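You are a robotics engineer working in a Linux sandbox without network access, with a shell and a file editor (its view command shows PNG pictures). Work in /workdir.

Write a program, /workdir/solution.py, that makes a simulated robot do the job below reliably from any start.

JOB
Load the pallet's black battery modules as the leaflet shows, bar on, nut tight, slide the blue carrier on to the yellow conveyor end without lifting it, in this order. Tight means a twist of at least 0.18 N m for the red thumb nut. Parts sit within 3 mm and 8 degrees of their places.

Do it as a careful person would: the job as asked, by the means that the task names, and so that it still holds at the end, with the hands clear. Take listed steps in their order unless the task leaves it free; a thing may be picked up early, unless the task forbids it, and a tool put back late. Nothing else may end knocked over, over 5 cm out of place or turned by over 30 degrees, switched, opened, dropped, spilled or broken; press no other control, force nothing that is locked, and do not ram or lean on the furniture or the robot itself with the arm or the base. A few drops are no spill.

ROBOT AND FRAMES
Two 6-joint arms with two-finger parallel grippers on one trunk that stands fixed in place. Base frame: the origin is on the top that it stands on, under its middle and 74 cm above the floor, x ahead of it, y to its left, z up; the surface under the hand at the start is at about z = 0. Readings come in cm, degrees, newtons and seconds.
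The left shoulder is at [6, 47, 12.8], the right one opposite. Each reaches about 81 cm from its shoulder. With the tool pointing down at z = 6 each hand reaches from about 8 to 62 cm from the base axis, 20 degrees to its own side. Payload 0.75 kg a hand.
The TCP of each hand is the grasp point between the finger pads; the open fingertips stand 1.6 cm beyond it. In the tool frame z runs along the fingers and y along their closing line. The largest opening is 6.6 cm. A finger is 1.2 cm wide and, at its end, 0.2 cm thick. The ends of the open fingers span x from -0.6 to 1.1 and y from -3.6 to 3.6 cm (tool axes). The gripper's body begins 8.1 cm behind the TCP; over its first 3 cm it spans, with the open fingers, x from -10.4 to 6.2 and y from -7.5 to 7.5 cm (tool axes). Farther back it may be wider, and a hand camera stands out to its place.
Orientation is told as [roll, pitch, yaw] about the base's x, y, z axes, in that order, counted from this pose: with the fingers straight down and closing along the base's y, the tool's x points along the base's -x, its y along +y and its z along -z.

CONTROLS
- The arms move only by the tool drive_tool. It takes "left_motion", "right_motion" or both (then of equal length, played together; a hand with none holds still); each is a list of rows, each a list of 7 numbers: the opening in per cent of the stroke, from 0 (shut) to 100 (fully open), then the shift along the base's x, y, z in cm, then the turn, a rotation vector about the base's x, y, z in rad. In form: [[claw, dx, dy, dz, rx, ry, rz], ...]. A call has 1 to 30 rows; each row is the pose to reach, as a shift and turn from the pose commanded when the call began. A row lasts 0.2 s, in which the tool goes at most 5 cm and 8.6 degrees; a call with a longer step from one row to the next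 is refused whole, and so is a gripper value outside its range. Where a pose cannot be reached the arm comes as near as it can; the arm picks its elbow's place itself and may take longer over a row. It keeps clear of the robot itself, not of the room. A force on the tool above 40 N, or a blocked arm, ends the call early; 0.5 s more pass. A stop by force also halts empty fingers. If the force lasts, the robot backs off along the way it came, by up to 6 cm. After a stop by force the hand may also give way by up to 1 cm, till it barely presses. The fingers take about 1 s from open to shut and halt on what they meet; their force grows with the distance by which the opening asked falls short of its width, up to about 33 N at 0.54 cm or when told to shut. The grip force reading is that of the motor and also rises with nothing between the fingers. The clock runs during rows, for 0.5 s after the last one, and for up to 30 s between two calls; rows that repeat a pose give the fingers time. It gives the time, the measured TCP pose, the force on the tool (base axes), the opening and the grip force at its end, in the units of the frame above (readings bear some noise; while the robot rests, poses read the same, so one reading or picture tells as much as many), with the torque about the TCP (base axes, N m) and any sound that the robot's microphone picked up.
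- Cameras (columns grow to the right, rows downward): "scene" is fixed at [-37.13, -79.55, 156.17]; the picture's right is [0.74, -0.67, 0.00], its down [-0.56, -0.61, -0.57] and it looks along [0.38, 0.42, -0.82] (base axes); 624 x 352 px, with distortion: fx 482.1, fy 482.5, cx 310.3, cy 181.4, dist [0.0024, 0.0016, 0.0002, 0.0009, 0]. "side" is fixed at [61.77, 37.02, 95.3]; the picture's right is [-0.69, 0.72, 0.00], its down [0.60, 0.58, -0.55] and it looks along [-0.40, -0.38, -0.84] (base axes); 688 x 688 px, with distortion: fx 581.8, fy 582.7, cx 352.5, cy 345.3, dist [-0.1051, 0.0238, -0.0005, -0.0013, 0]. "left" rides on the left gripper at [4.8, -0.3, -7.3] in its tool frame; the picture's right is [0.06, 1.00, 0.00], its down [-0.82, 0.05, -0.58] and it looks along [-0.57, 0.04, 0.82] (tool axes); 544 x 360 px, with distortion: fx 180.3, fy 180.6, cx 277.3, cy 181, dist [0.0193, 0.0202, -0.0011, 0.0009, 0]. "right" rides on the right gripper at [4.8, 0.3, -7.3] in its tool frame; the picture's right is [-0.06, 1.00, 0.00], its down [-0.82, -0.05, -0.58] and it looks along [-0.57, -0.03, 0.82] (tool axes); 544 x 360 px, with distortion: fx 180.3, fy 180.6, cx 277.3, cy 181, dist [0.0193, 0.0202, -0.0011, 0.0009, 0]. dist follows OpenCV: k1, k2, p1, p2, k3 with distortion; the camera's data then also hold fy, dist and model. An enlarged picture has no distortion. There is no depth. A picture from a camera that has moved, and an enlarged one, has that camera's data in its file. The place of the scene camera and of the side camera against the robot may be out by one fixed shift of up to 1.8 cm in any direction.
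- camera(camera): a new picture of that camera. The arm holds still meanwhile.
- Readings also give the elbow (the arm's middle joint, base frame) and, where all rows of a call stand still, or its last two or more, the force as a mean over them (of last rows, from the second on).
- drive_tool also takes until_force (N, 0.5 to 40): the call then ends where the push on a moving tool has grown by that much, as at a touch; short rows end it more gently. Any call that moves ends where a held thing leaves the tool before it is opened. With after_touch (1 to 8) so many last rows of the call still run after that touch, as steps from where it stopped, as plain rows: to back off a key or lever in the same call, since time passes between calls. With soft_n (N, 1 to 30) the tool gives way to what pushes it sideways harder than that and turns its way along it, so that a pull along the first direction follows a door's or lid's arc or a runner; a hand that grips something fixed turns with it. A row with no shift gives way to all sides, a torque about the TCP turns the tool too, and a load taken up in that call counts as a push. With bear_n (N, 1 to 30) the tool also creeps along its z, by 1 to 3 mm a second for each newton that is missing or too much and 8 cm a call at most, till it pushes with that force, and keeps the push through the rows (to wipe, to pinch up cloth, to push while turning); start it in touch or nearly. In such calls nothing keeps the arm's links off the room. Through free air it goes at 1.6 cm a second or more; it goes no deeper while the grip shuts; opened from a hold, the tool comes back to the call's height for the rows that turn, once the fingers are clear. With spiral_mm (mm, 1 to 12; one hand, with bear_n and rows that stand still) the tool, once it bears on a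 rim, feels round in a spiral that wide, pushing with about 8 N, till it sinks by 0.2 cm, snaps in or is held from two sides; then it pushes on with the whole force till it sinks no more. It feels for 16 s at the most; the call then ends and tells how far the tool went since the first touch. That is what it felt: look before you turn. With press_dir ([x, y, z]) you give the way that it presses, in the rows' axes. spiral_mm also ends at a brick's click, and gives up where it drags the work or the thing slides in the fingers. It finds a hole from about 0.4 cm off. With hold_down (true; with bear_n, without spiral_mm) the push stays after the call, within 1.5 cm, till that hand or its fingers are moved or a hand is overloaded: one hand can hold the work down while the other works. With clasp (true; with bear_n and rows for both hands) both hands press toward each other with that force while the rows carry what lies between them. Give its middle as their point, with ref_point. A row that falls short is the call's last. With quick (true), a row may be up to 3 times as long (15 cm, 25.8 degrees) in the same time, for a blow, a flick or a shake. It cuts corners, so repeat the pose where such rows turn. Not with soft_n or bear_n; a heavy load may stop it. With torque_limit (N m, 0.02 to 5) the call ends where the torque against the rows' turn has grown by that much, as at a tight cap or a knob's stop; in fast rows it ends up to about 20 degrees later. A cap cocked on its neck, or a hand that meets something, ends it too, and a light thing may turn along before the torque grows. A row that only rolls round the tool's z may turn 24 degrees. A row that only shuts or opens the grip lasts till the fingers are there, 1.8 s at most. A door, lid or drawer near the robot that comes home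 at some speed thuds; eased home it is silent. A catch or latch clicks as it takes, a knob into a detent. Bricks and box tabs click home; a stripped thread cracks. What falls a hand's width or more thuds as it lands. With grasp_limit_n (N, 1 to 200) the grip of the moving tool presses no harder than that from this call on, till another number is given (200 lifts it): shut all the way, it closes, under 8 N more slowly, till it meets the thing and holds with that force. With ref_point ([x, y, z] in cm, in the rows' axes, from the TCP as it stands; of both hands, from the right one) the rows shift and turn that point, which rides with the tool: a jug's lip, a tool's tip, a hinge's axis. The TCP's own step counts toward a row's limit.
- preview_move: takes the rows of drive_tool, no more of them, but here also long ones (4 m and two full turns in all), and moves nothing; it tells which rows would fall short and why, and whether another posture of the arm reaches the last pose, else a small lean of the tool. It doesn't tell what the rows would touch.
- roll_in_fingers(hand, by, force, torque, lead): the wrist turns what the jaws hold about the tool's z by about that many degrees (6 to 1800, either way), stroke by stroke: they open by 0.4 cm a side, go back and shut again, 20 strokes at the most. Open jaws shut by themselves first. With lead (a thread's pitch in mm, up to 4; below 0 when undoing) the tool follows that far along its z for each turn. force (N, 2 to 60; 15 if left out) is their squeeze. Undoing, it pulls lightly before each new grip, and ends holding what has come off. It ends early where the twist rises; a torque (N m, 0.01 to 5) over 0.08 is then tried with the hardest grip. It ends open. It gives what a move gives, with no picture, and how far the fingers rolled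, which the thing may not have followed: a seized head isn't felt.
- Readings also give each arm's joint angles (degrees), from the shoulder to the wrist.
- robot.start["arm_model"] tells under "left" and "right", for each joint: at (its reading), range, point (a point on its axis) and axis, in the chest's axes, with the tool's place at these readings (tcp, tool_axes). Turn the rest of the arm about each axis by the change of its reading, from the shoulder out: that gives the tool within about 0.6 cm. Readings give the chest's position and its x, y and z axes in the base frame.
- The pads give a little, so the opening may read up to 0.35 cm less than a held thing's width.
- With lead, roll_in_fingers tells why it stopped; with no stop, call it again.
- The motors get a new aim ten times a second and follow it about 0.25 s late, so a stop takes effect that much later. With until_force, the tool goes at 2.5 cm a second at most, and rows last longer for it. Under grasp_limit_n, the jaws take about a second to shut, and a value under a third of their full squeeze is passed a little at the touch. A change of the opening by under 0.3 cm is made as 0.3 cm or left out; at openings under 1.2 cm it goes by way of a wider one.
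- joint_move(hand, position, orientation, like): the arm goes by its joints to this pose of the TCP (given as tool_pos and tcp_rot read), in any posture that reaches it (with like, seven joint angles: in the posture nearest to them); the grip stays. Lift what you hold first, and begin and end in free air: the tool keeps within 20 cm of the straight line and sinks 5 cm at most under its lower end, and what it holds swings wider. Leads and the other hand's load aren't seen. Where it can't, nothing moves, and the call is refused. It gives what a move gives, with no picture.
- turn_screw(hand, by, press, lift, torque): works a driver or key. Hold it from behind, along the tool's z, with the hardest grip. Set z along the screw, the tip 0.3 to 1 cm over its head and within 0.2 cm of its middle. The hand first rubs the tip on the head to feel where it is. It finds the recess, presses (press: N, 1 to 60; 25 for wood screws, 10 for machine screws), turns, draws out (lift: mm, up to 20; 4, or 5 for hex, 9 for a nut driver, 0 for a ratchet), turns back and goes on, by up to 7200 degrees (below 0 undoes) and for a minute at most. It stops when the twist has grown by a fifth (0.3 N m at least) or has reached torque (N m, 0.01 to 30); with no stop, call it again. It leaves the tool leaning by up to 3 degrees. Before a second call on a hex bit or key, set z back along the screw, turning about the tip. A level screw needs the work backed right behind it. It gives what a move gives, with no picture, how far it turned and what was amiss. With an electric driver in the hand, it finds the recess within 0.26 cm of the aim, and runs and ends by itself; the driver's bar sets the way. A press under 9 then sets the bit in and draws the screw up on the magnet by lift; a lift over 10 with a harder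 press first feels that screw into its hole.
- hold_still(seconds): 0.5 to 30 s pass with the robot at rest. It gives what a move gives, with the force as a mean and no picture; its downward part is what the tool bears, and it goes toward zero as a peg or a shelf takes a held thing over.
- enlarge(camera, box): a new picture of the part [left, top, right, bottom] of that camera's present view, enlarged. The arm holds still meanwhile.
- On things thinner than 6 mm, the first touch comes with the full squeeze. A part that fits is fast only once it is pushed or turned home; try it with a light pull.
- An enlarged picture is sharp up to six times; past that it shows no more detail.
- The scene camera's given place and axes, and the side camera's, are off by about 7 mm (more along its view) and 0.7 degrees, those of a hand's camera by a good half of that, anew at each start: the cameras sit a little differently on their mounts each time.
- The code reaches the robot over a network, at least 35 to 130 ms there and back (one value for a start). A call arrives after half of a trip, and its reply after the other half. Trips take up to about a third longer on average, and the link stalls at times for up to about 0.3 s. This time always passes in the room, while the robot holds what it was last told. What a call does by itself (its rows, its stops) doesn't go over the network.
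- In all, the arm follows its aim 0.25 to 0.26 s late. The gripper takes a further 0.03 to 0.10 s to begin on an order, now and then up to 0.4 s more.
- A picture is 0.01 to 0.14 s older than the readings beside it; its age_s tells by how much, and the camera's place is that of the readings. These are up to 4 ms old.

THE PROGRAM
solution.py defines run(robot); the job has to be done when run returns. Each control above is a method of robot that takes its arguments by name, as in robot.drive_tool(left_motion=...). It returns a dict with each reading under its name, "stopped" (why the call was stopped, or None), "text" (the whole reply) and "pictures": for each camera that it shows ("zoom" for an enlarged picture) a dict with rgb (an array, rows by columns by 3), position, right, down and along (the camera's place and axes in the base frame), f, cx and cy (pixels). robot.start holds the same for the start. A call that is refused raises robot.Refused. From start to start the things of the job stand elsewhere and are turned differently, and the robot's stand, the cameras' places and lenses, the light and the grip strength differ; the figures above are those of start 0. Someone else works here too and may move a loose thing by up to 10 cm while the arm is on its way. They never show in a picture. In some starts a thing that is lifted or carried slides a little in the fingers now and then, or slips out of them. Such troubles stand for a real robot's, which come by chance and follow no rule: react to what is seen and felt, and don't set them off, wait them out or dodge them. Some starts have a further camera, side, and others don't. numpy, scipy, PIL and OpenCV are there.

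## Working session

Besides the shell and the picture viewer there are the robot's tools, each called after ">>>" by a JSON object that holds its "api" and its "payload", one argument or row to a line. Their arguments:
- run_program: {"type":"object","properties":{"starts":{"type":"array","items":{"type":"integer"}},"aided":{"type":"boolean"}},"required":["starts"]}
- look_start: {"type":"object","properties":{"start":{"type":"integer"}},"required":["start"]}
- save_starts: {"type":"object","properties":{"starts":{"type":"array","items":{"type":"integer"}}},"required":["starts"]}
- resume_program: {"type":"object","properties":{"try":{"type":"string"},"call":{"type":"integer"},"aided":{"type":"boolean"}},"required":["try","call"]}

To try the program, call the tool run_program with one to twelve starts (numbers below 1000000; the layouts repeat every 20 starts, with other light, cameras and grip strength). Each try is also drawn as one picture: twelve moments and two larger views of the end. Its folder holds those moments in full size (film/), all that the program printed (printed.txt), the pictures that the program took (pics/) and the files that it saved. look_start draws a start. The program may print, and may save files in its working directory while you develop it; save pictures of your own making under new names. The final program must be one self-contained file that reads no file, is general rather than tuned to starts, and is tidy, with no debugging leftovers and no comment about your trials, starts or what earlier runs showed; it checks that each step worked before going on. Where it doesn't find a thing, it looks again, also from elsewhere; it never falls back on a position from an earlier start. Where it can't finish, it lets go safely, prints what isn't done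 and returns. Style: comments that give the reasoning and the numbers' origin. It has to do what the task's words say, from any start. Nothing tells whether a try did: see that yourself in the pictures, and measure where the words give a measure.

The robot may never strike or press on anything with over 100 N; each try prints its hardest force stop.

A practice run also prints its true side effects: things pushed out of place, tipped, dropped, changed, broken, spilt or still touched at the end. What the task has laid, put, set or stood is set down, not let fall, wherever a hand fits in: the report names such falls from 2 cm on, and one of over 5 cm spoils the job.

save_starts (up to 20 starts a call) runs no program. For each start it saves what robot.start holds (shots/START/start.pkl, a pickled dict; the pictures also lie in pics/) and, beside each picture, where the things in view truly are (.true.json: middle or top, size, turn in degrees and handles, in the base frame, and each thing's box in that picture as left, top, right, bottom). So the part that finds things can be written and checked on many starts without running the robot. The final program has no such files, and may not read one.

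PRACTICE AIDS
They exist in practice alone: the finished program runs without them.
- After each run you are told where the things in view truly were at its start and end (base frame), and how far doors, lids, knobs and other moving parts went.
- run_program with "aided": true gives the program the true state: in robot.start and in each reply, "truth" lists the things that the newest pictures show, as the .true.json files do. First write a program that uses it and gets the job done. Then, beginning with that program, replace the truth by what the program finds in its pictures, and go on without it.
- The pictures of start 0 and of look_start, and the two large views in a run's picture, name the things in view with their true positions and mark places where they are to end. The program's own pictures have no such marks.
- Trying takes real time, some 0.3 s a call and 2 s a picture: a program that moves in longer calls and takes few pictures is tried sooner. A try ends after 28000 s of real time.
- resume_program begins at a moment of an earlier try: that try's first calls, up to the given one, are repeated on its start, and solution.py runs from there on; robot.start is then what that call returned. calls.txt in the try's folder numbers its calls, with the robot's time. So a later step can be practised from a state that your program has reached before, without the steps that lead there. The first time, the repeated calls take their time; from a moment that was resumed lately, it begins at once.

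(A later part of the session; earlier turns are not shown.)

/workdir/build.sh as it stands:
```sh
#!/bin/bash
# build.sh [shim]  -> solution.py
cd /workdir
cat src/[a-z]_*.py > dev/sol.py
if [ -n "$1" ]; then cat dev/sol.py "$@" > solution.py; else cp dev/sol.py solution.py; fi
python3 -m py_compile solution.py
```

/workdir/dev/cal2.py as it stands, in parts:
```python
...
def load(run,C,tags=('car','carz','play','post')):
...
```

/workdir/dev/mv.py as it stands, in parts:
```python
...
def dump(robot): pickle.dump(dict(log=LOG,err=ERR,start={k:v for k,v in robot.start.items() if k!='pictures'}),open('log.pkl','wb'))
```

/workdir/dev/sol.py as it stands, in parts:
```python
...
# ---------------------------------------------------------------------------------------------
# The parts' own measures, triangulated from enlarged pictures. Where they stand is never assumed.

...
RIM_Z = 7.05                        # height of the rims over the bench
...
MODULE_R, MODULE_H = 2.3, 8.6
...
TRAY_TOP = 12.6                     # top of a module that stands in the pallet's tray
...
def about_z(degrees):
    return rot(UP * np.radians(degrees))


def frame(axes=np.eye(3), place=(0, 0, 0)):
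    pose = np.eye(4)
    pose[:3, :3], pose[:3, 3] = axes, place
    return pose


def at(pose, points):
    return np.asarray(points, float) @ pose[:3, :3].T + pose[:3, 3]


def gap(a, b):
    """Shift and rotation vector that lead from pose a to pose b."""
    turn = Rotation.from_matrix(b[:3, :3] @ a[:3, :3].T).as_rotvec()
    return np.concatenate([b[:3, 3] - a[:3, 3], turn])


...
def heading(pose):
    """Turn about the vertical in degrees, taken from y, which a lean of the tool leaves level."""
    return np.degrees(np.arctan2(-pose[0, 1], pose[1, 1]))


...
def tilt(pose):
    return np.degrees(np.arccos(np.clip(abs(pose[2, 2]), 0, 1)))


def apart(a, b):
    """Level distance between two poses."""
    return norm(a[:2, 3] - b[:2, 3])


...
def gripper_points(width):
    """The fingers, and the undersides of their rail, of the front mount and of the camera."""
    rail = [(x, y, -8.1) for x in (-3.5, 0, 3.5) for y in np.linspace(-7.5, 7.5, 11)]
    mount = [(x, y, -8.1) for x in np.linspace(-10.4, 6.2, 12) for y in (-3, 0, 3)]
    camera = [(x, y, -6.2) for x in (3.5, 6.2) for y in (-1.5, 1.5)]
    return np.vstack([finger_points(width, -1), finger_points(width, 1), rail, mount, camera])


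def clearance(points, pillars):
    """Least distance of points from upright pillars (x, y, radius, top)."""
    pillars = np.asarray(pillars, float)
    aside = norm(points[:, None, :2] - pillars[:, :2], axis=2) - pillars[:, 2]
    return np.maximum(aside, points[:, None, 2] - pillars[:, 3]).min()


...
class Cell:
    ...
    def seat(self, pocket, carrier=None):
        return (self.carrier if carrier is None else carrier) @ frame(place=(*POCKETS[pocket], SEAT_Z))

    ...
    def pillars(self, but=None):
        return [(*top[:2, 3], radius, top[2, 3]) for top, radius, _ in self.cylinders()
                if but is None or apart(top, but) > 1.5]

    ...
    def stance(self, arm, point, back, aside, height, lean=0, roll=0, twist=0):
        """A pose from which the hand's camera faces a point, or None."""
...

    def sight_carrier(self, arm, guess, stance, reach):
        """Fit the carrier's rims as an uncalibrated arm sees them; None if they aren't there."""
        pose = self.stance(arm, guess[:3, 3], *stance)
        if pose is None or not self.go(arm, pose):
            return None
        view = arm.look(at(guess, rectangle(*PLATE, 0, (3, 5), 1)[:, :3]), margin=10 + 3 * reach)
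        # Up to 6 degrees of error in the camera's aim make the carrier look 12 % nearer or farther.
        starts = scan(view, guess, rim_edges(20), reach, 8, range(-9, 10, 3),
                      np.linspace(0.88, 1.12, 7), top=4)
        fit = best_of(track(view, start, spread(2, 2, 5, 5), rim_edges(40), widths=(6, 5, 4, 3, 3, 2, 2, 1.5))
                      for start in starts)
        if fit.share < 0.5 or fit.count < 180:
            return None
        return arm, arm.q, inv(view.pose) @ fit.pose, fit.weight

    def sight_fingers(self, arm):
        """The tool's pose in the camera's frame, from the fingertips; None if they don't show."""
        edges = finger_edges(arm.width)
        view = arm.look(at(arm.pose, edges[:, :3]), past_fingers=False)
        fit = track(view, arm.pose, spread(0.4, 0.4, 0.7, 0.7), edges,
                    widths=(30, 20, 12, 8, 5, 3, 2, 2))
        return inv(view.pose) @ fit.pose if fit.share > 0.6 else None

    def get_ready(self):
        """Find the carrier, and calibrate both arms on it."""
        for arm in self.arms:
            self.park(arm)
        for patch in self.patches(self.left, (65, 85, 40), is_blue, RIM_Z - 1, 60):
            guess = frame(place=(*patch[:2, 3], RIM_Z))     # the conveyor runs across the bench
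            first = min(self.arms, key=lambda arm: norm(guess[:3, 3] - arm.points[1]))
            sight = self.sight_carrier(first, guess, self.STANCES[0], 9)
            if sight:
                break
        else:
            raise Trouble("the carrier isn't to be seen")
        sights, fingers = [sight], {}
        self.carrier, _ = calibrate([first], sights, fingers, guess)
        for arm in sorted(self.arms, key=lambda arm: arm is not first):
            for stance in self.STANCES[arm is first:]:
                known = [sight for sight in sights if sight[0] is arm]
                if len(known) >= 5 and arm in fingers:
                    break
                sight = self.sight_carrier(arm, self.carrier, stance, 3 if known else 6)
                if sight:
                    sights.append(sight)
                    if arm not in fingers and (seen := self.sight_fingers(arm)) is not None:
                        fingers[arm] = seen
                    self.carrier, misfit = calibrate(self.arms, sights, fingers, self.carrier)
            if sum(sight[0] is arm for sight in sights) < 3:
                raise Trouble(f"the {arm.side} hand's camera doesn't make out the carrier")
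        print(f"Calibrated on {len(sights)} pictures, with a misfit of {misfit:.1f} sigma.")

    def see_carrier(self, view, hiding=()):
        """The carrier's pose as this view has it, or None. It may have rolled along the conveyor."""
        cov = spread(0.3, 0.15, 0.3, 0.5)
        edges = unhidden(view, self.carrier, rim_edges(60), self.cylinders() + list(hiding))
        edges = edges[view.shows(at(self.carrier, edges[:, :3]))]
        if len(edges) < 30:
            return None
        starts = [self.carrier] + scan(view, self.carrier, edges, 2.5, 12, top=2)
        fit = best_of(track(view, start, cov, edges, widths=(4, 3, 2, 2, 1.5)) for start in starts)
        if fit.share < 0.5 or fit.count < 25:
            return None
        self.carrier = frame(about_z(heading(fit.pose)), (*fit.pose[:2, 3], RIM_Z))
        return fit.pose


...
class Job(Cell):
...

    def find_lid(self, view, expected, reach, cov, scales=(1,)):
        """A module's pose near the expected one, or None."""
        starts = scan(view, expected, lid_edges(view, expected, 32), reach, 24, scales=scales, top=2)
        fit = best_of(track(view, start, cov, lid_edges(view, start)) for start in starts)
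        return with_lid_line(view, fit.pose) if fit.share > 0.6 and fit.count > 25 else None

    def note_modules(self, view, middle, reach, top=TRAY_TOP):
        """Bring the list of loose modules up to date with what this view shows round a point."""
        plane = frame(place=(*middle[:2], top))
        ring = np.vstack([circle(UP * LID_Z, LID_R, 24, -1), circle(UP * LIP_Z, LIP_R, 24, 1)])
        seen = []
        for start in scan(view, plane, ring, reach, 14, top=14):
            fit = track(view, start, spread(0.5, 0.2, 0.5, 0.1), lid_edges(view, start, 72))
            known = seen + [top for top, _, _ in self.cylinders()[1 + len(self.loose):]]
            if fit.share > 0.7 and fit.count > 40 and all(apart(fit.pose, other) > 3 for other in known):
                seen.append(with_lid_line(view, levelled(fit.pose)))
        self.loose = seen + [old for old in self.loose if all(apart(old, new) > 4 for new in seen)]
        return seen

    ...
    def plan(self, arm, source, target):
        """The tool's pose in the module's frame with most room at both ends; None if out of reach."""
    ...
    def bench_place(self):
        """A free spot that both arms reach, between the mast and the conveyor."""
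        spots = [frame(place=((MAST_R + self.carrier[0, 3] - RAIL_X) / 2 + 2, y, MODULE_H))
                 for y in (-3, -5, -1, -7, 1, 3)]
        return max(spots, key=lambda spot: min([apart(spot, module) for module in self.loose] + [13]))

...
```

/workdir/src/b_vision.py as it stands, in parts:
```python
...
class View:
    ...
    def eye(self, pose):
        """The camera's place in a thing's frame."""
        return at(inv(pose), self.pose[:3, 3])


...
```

View /workdir/v/a.png

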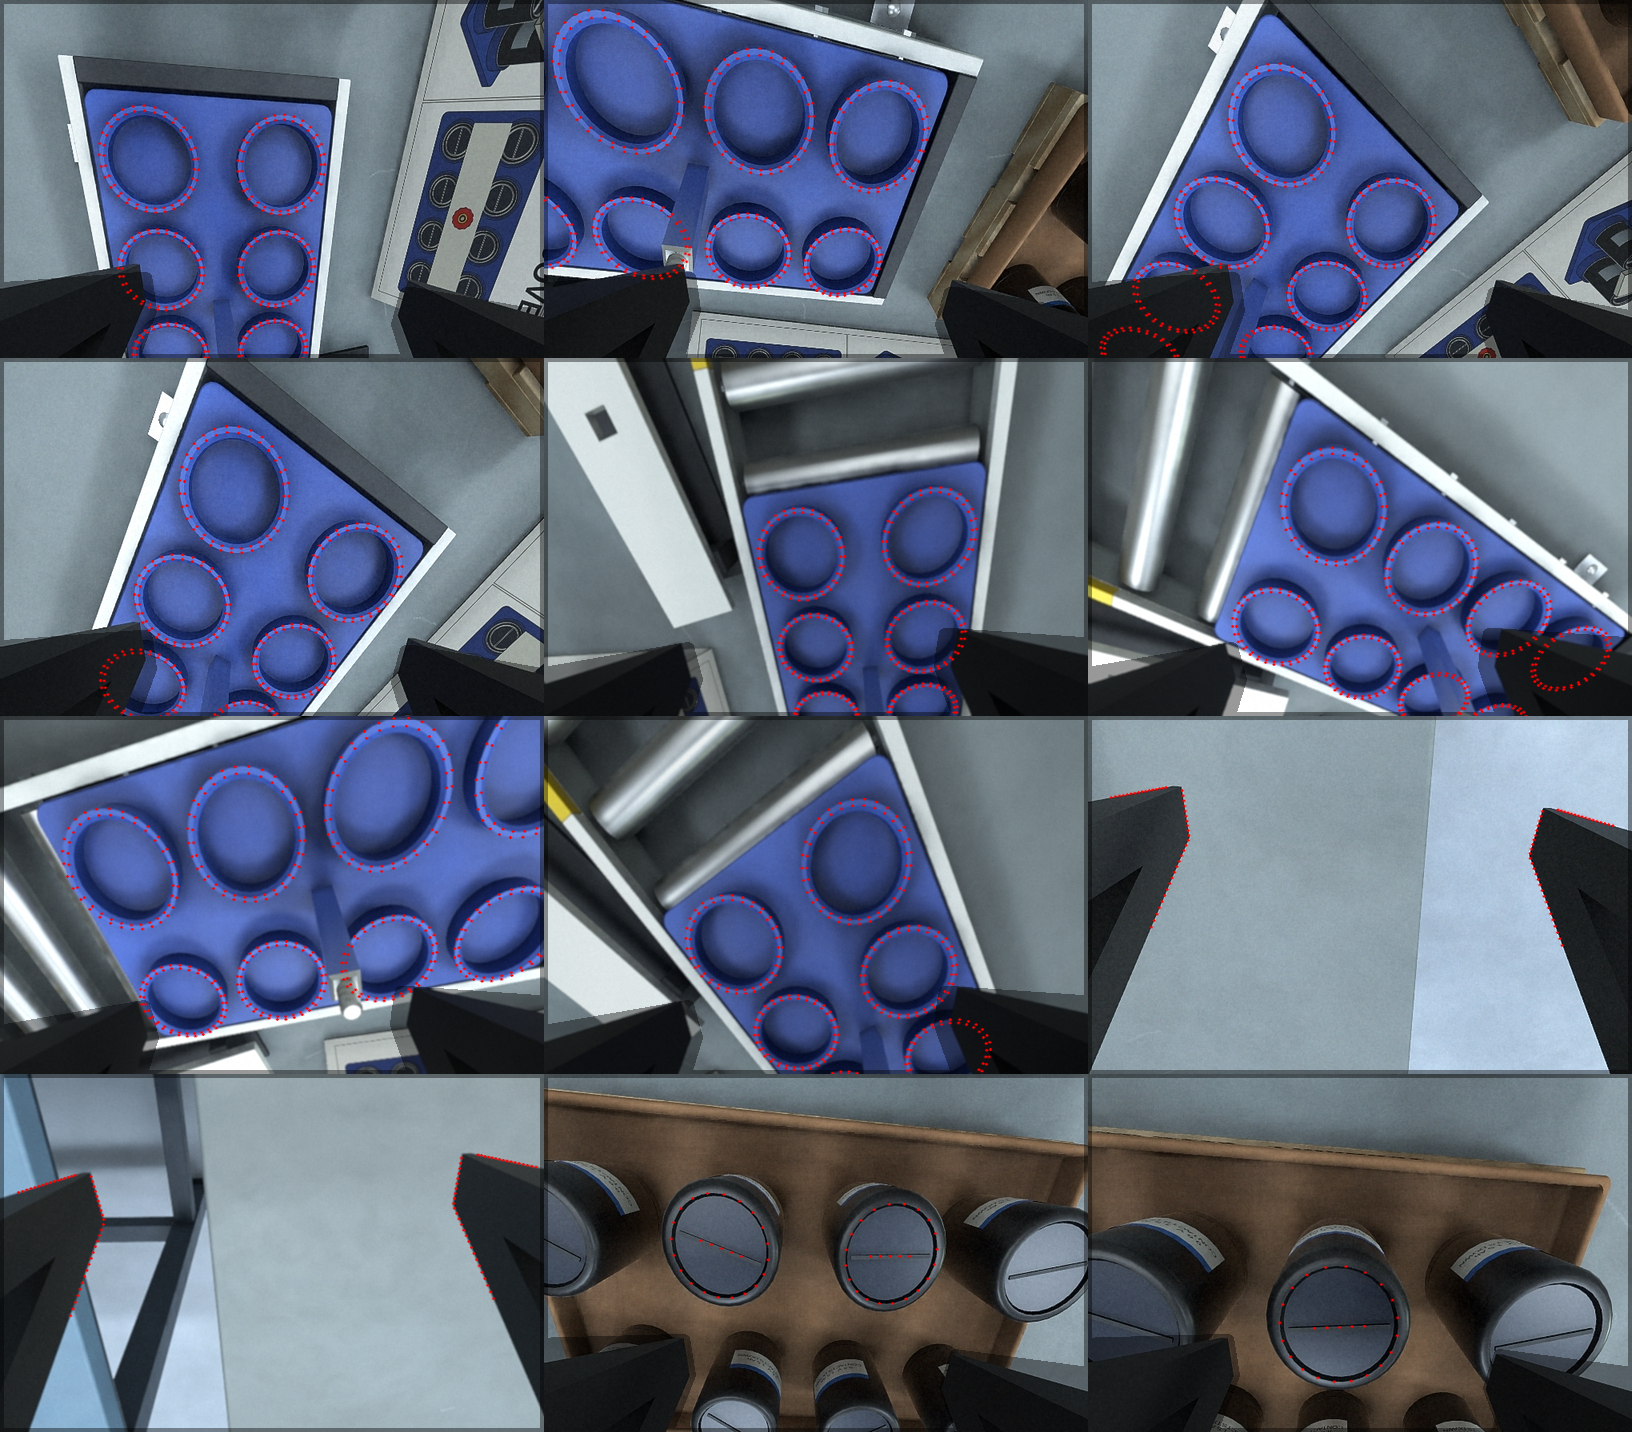

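```bash
cd /workdir && cat > dev/t2.py <<'E'
import pickle,sys,time,json,glob
sys.path.insert(0,'/workdir/dev')
from sol import *
np.set_printoptions(precision=1,suppress=True,linewidth=170)
def truth(s):
    th={};mods={}
    for f in glob.glob(f'shots/{s}/pics/*.true.json'):
        for t in json.load(open(f))['things']:
            if 'module' in t['name']: mods[tuple(t['centre'])]=t
            else: th[t['name']]=t
    return th,list(mods.values())
def mk(s):
    class R: start=pickle.load(open(f'shots/{s}/start.pkl','rb'))
    job=Job(R);th,mods=truth(s)
    job.carrier=frame(place=(*th['blue carrier']['centre'][:2],RIM_Z))
    job.loose=[frame(about_z(m['yaw']+90),(*m['centre'][:2],TRAY_TOP)) for m in mods]
    return job,th
if __name__=='__main__':
  for s in range(20):
    job,th=mk(s);t=time.time();out=[]
    st=[sum(job.stance(a,job.carrier[:3,3],*x) is not None for x in job.STANCES) for a in job.arms]
    self=job
    while len(job.loaded)<8:
        pocket=len(job.loaded);seat=job.seat(pocket)
        module = min(self.loose, key=lambda module: (module[2, 3] > MODULE_H + 2, apart(module, seat)))
        near = sorted(self.arms, key=lambda arm: norm(seat[:3, 3] - arm.points[1]))
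        spot = self.bench_place()
        for arm, target, into in [(arm, seat, pocket) for arm in near] + [(self.left, spot, None)]:
            g=self.plan(arm, module, target)
            if g is not None: break
        else: out.append('FAIL');break
        P=gripper_points(job.MODULE_OPENING);room=min(clearance(at(e@g,P),job.pillars(module)) for e in(module,target))
        out.append(f"{arm.side[0]}{'b' if into is None else into}:{tilt(g):.0f}/{room:.1f}"+(f"({min([apart(spot,m) for m in job.loose if m is not module]+[99]):.0f})" if into is None and pocket<1 else ''))
        job.loose=[m for m in job.loose if m is not module]
        if into is None:
            if module[2,3]<10: out.append('LOOP');break
            job.loose.append(target)
        else: job.loaded.append(into)
    print(s,st,' '.join(out),round(time.time()-t,1))
E
python3 dev/t2.py
```

```text
0 [7, 7] lb:0/1.9(29) r0:0/3.1 lb:0/1.2 r1:0/1.2 l2:18/1.0 l3:0/1.0 lb:0/1.1 r4:0/2.3 lb:0/1.0 r5:0/1.0 l6:6/1.7 l7:0/1.0 0.5
1 [7, 7] lb:0/1.3(17) r0:0/3.1 lb:0/2.4 r1:0/1.2 lb:0/1.6 r2:0/1.0 l3:18/1.1 lb:0/1.1 r4:0/2.3 lb:0/1.1 r5:0/1.0 lb:0/4.0 r6:0/1.1 l7:6/1.3 0.6
2 [7, 7] lb:0/1.3(13) r0:0/3.1 lb:0/2.1 r1:0/1.2 lb:0/1.5 r2:0/1.0 l3:18/1.0 lb:0/1.5 r4:0/2.3 lb:0/1.1 r5:0/1.0 lb:0/2.7 r6:0/1.1 l7:6/1.3 0.7
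3 [7, 7] lb:0/1.0(31) r0:0/3.1 l1:18/1.1 l2:0/0.3 l3:0/1.0 lb:0/1.0 r4:0/2.3 l5:12/0.4 l6:0/1.0 l7:0/1.0 0.4
4 [7, 7] lb:0/1.7(19) r0:0/3.1 lb:0/1.7 r1:0/1.2 lb:0/1.6 r2:0/1.0 l3:18/1.1 lb:0/2.1 r4:0/2.3 lb:0/2.1 r5:0/1.0 lb:0/2.1 r6:0/1.1 l7:6/1.3 0.7
5 [7, 7] lb:12/1.0(14) r0:0/3.1 r1:18/1.0 lb:0/1.6 r2:0/1.0 r3:18/1.6 lb:0/1.5 r4:0/2.3 lb:0/1.1 r5:0/1.0 lb:0/2.3 r6:0/1.1 l7:6/1.6 0.7
6 [7, 7] lb:0/0.9(32) r0:0/3.1 l1:18/1.2 l2:6/1.2 l3:0/1.0 l4:18/1.2 l5:6/1.1 l6:0/1.0 l7:0/1.0 0.4
7 [7, 7] lb:0/1.3(15) r0:0/3.1 lb:0/2.1 r1:0/1.2 l2:18/1.0 l3:0/1.0 lb:0/1.1 r4:0/2.3 lb:0/1.7 r5:0/1.0 l6:6/1.4 l7:0/1.0 0.6
8 [7, 7] lb:0/1.0(16) r0:0/3.1 lb:0/1.4 r1:0/1.2 lb:0/1.5 r2:0/1.0 l3:18/1.1 lb:0/1.0 r4:0/2.3 lb:0/1.1 r5:0/1.0 lb:0/3.3 r6:0/1.1 l7:6/1.3 0.6
9 [7, 7] lb:0/0.9(32) r0:0/3.1 l1:18/1.1 l2:6/1.2 l3:0/1.0 lb:0/1.1 r4:0/2.3 l5:18/0.7 l6:0/1.0 l7:0/1.0 0.4
10 [7, 7] lb:0/1.0(35) r0:0/3.1 l1:18/1.2 l2:6/1.2 l3:0/1.0 l4:18/1.0 l5:6/1.1 l6:0/1.0 l7:0/1.0 0.4
11 [7, 7] lb:0/1.0(33) r0:0/3.1 l1:18/1.1 l2:12/1.1 l3:0/1.0 lb:0/1.1 r4:0/2.3 l5:18/0.7 l6:0/1.0 l7:0/1.0 0.4
12 [7, 7] lb:0/1.8(27) r0:0/3.1 lb:0/1.2 r1:0/1.2 lb:0/1.8 r2:6/0.9 l3:6/1.0 lb:0/1.1 r4:0/2.3 lb:0/1.0 r5:0/1.0 l6:12/1.9 l7:0/1.0 0.6
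13 [7, 7] lb:0/1.7(36) r0:0/3.1 lb:0/2.1 r1:0/1.2 l2:12/1.1 l3:0/1.0 lb:0/1.9 r4:0/2.3 lb:0/2.2 r5:0/1.0 l6:0/1.1 l7:0/1.0 0.5
14 [7, 7] lb:0/0.9(17) r0:0/3.1 lb:0/2.3 r1:0/1.2 lb:0/1.6 r2:0/1.0 l3:12/1.1 lb:0/1.1 r4:0/2.3 lb:0/1.1 r5:0/1.0 lb:0/2.2 r6:0/1.1 l7:0/1.0 0.7
15 [7, 7] lb:0/1.2(13) r0:0/3.1 lb:0/2.1 r1:0/1.2 lb:0/1.6 r2:0/1.0 l3:12/1.2 lb:0/1.1 r4:0/2.3 lb:0/1.8 r5:0/1.0 l6:18/1.9 l7:0/1.0 0.7
16 [7, 7] lb:0/1.0(15) r0:0/3.1 lb:0/2.3 r1:0/1.2 lb:0/1.5 r2:0/1.0 l3:18/1.1 lb:0/1.5 r4:0/2.3 lb:0/1.1 r5:0/1.0 lb:0/2.6 r6:0/1.1 l7:6/1.3 0.7
17 [7, 7] lb:0/1.0(13) r0:0/3.1 lb:0/1.6 r1:0/1.2 r2:18/0.7 l3:18/1.0 lb:0/1.1 r4:0/2.3 lb:0/1.1 r5:0/1.0 lb:0/2.8 r6:0/1.1 l7:6/1.3 0.6
18 [7, 7] lb:0/1.3(18) r0:0/3.1 lb:0/2.2 r1:0/1.2 lb:0/1.8 r2:0/1.0 l3:18/1.0 lb:0/1.1 r4:0/2.3 lb:0/1.1 r5:0/1.0 lb:0/3.1 r6:0/1.1 l7:6/1.3 0.6
19 [7, 7] lb:0/1.8(36) r0:0/3.1 lb:0/0.9 r1:0/1.2 l2:12/1.1 l3:0/1.0 lb:0/1.1 r4:0/2.3 lb:0/1.0 r5:0/1.0 l6:12/2.2 l7:0/1.0 0.5
```

```bash
cd /workdir && ls runs/006_start29 && cat > dev/shim.py <<'E'


# ======================= DEV SHIM =======================
import pickle, traceback, functools
np.set_printoptions(precision=2, suppress=True, linewidth=200)
LOG, CALLS, TRUTH, VIEWS = [], [], [], []
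def say(*a): LOG.append(f"[{len(CALLS):3d}] " + " ".join(str(x) for x in a))
def P(p): return "None" if p is None else f"{p[:3,3]} h{heading(p):.1f} t{tilt(p):.1f}"
def true(name, near):
    c = [t for t in TRUTH if name in t["name"]]
    if not c: return ""
    t = min(c, key=lambda t: norm(np.array(t["centre"]) - near))
    return f"| err {near - np.array(t['centre'])} trueyaw {t['yaw']+90:.0f} tilt {t['tilt']}"
class Rec:
    def __init__(s, robot):
        s.r, s.start, s.Refused = robot, robot.start, robot.Refused
    def __getattr__(s, name):
        def call(**k):
            try: rep = getattr(s.r, name)(**k)
            except s.Refused as e:
                CALLS.append((name, k, str(e))); say("REFUSED", name, e); raise
            CALLS.append((name, k, dict(rep)))
            th = rep.get("truth")
            if th is not None and rep.get("pictures"): TRUTH[:] = th["things"] if isinstance(th, dict) else th
            if rep.get("stopped"): say("STOPPED", name, rep["stopped"])
            txt = rep.get("text", "")
            for ln in txt.split("\n"):
                if name in ("roll_in_fingers",) and not ln.startswith(("left_", "right_", "chest", "truth", "t:")) or "sound" in ln.lower() or "heard" in ln.lower(): say("   text:", ln[:300])
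            return rep
        return call
def wrap(cls, name, fmt):
    if not hasattr(cls, name): return
    f = getattr(cls, name)
    @functools.wraps(f)
    def g(s, *a, **k):
        FITS.clear()
        r = f(s, *a, **k)
        try:
            m = fmt(s, r, *a, **k)
            if m: say(name, m)
        except Exception as e: say(name, "fmt error", repr(e))
        return r
    setattr(cls, name, g)
FITS = []
_track = track
def track(view, expected, cov, edges, *a, **k):
    f = _track(view, expected, cov, edges, *a, **k); FITS.append(f); VIEWS.append((len(CALLS), view, f, edges)); return f
def FS(): return " ".join(f"{f.count}/{f.share:.2f}" for f in FITS[:8])
def mv(s, r, *w, **k):
    e = gap(w[-1], s.pose)
    return f"{s.side[0]} t={s.reply['t']:.0f} to {P(w[-1])} err {e[:3]} {np.degrees(norm(e[3:])):.1f}deg F{np.array(s.reply[s.side+'_ft_force'])} w{s.width}" + ("" if r else " NOT ARRIVED")
wrap(Arm, "move", mv)
wrap(Arm, "grip", lambda s, r, o, **k: f"{s.side[0]} {o:.1f} -> {s.width} f{s.reply[s.side+'_finger_force']}")
wrap(Cell, "sight_carrier", lambda s, r, arm, *a: FS() + " " + (P(arm.pose @ arm.mount @ r[2]) if r else "None"))
wrap(Cell, "sight_fingers", lambda s, r, arm: FS() + (f" {gap(np.eye(4), arm.told_mount @ r)}" if r is not None else " None"))
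wrap(Cell, "get_ready", lambda s, r: P(s.carrier) + true("carrier", s.carrier[:3,3] + (0,0,3.3)) + "".join(f"\n   {np.degrees(a.offset)} {gap(a.told_mount, a.mount)[:3]} {np.degrees(gap(a.told_mount, a.mount)[3:])}" for a in s.arms))
wrap(Cell, "see_carrier", lambda s, r, *a, **k: FS() + " " + P(r) + (true("carrier", r[:3,3] + (0,0,3.3)) if r is not None else ""))
wrap(Job, "find_lid", lambda s, r, v, e, *a, **k: FS() + " " + P(r) + (f" vs expected {gap(e, r)[:3]} {np.degrees(gap(e, r)[3:])}" + true("module", at(r, (0,0,-4.3))) if r is not None else ""))
wrap(Job, "note_modules", lambda s, r, *a, **k: FS() + "".join("\n        " + P(m) + true("module", at(m, (0,0,-4.3))) for m in r))
def POSE(name, thing=None, dz=0):
    wrap(Job, name, lambda s, r, *a, **k: FS() + " " + P(r) + (true(thing, at(r, (0,0,dz))) if r is not None and thing else ""))
POSE("see_bar", "hold-down bar", -0.5); POSE("see_nut", "nut", -0.7); POSE("see_stud", "carrier", -6.1)
_run = run
def run(robot, save=True):
    try: _run(Rec(robot))
    except Exception: say(traceback.format_exc()); print(traceback.format_exc()[-900:])
    if save:
        open("log.txt", "w").write("\n".join(LOG) + "\n")
        pickle.dump((dict(robot.start), CALLS), open("calls.pkl", "wb"))
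E
./build.sh dev/shim.py
```

```text
calls.txt
film
film.png
log.pkl
pics
printed.txt
solution.py
```

>>> {"api": "run_program", "payload": {
  "starts": [3],
  "aided": true
}}

```text
start 3: the program ran to its end; ended at 234 s after 154 calls; force stops 0; side effects: compact is still touched; picture: runs/007_start3/film.png
truly, at the start (base frame, cm): compact battery module middle [41.3, 40.9, 8.3], turned -130.0 degrees; compact battery module middle [38.8, 34.7, 8.3], turned -81.0 degrees; compact battery module middle [35.9, 28.6, 8.3], turned -149.0 degrees; compact battery module middle [33.2, 22.3, 8.3], turned -116.0 degrees; compact battery module middle [33.0, 44.4, 8.3], turned -99.0 degrees; compact battery module middle [30.3, 38.2, 8.3], turned -108.0 degrees; compact battery module middle [27.8, 31.9, 8.3], turned -130.0 degrees; compact battery module middle [25.2, 25.6, 8.3], turned -140.0 degrees; hold-down bar middle [44.7, -27.3, 5.5], turned -90.0 degrees; red thumb nut middle [44.8, -43.8, 5.7], turned -90.0 degrees; blue carrier middle [27.5, -0.2, 10.4], turned -90.0 degrees; shallow cardboard tray middle [33.2, 33.3, 5.0], turned -113.0 degrees; quarter pallet middle [33.2, 33.3, 1.8], turned -113.0 degrees; conveyor roller middle [27.5, -44.6, 3.0], turned to 0.0 degrees (shut 0.0, open 360.0); conveyor roller middle [27.5, -39.5, 3.0], turned to 0.0 degrees (shut 0.0, open 360.0); conveyor roller middle [27.5, -34.5, 3.0], turned to 0.0 degrees (shut 0.0, open 360.0)
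truly, at the end (base frame, cm): compact battery module middle [41.3, 40.9, 8.3], turned -130.0 degrees; compact battery module middle [23.5, -10.2, 9.7], turned -89.0 degrees; compact battery module middle [31.5, 3.1, 9.7], turned -91.0 degrees; compact battery module middle [31.5, -10.3, 9.7], turned -90.0 degrees; compact battery module middle [33.0, 44.4, 8.3], turned -99.0 degrees; compact battery module middle [24.9, 40.9, 25.8], turned 11.0 degrees; compact battery module middle [31.5, 9.7, 9.7], turned -90.0 degrees; compact battery module middle [31.4, -3.5, 9.7], turned -90.0 degrees; hold-down bar middle [44.7, -27.3, 5.5], turned -90.0 degrees; red thumb nut middle [44.8, -43.8, 5.7], turned -90.0 degrees; blue carrier middle [27.5, -0.3, 10.4], turned -90.0 degrees; conveyor roller middle [27.5, -39.5, 3.0], turned to 0.0 degrees (shut 0.0, open 360.0); conveyor roller middle [27.5, -44.6, 3.0], turned to 0.0 degrees (shut 0.0, open 360.0); conveyor roller middle [27.5, -34.5, 3.0], turned to 0.0 degrees (shut 0.0, open 360.0); shallow cardboard tray middle [33.2, 33.3, 5.0], turned -113.0 degrees; conveyor roller middle [27.5, -29.4, 3.0], turned to 0.0 degrees (shut 0.0, open 360.0)
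truly, parts that move: conveyor roller turns from 0 (shut) to 360 (open) degrees: 0 at the start, 0 to 0 on the way, 0 at the end; conveyor roller turns from 0 (shut) to 360 (open) degrees: 0 at the start, 0 to 0 on the way, 0 at the end; conveyor roller turns from 0 (shut) to 360 (open) degrees: 0 at the start, 0 to 0 on the way, 0 at the end; conveyor roller turns from 0 (shut) to 360 (open) degrees: 0 at the start, 0 to 0 on the way, 0 at the end; conveyor roller turns from 0 (shut) to 360 (open) degrees: 0 at the start, 0 to 0 on the way, 0 at the end; conveyor roller turns from 0 (shut) to 360 (open) degrees: 0 at the start, 0 to 0 on the way, 0 at the end; conveyor roller turns from 0 (shut) to 360 (open) degrees: 0 at the start, 0 to 0 on the way, 0 at the end; conveyor roller turns from 0 (shut) to 360 (open) degrees: 3.6 at the start, 3.6 to 3.6 on the way, 3.6 at the end
Calibrated on 10 pictures, with a misfit of 0.7 sigma.
Stopped: a module won't go into its pocket. Not done: loading the modules.
```

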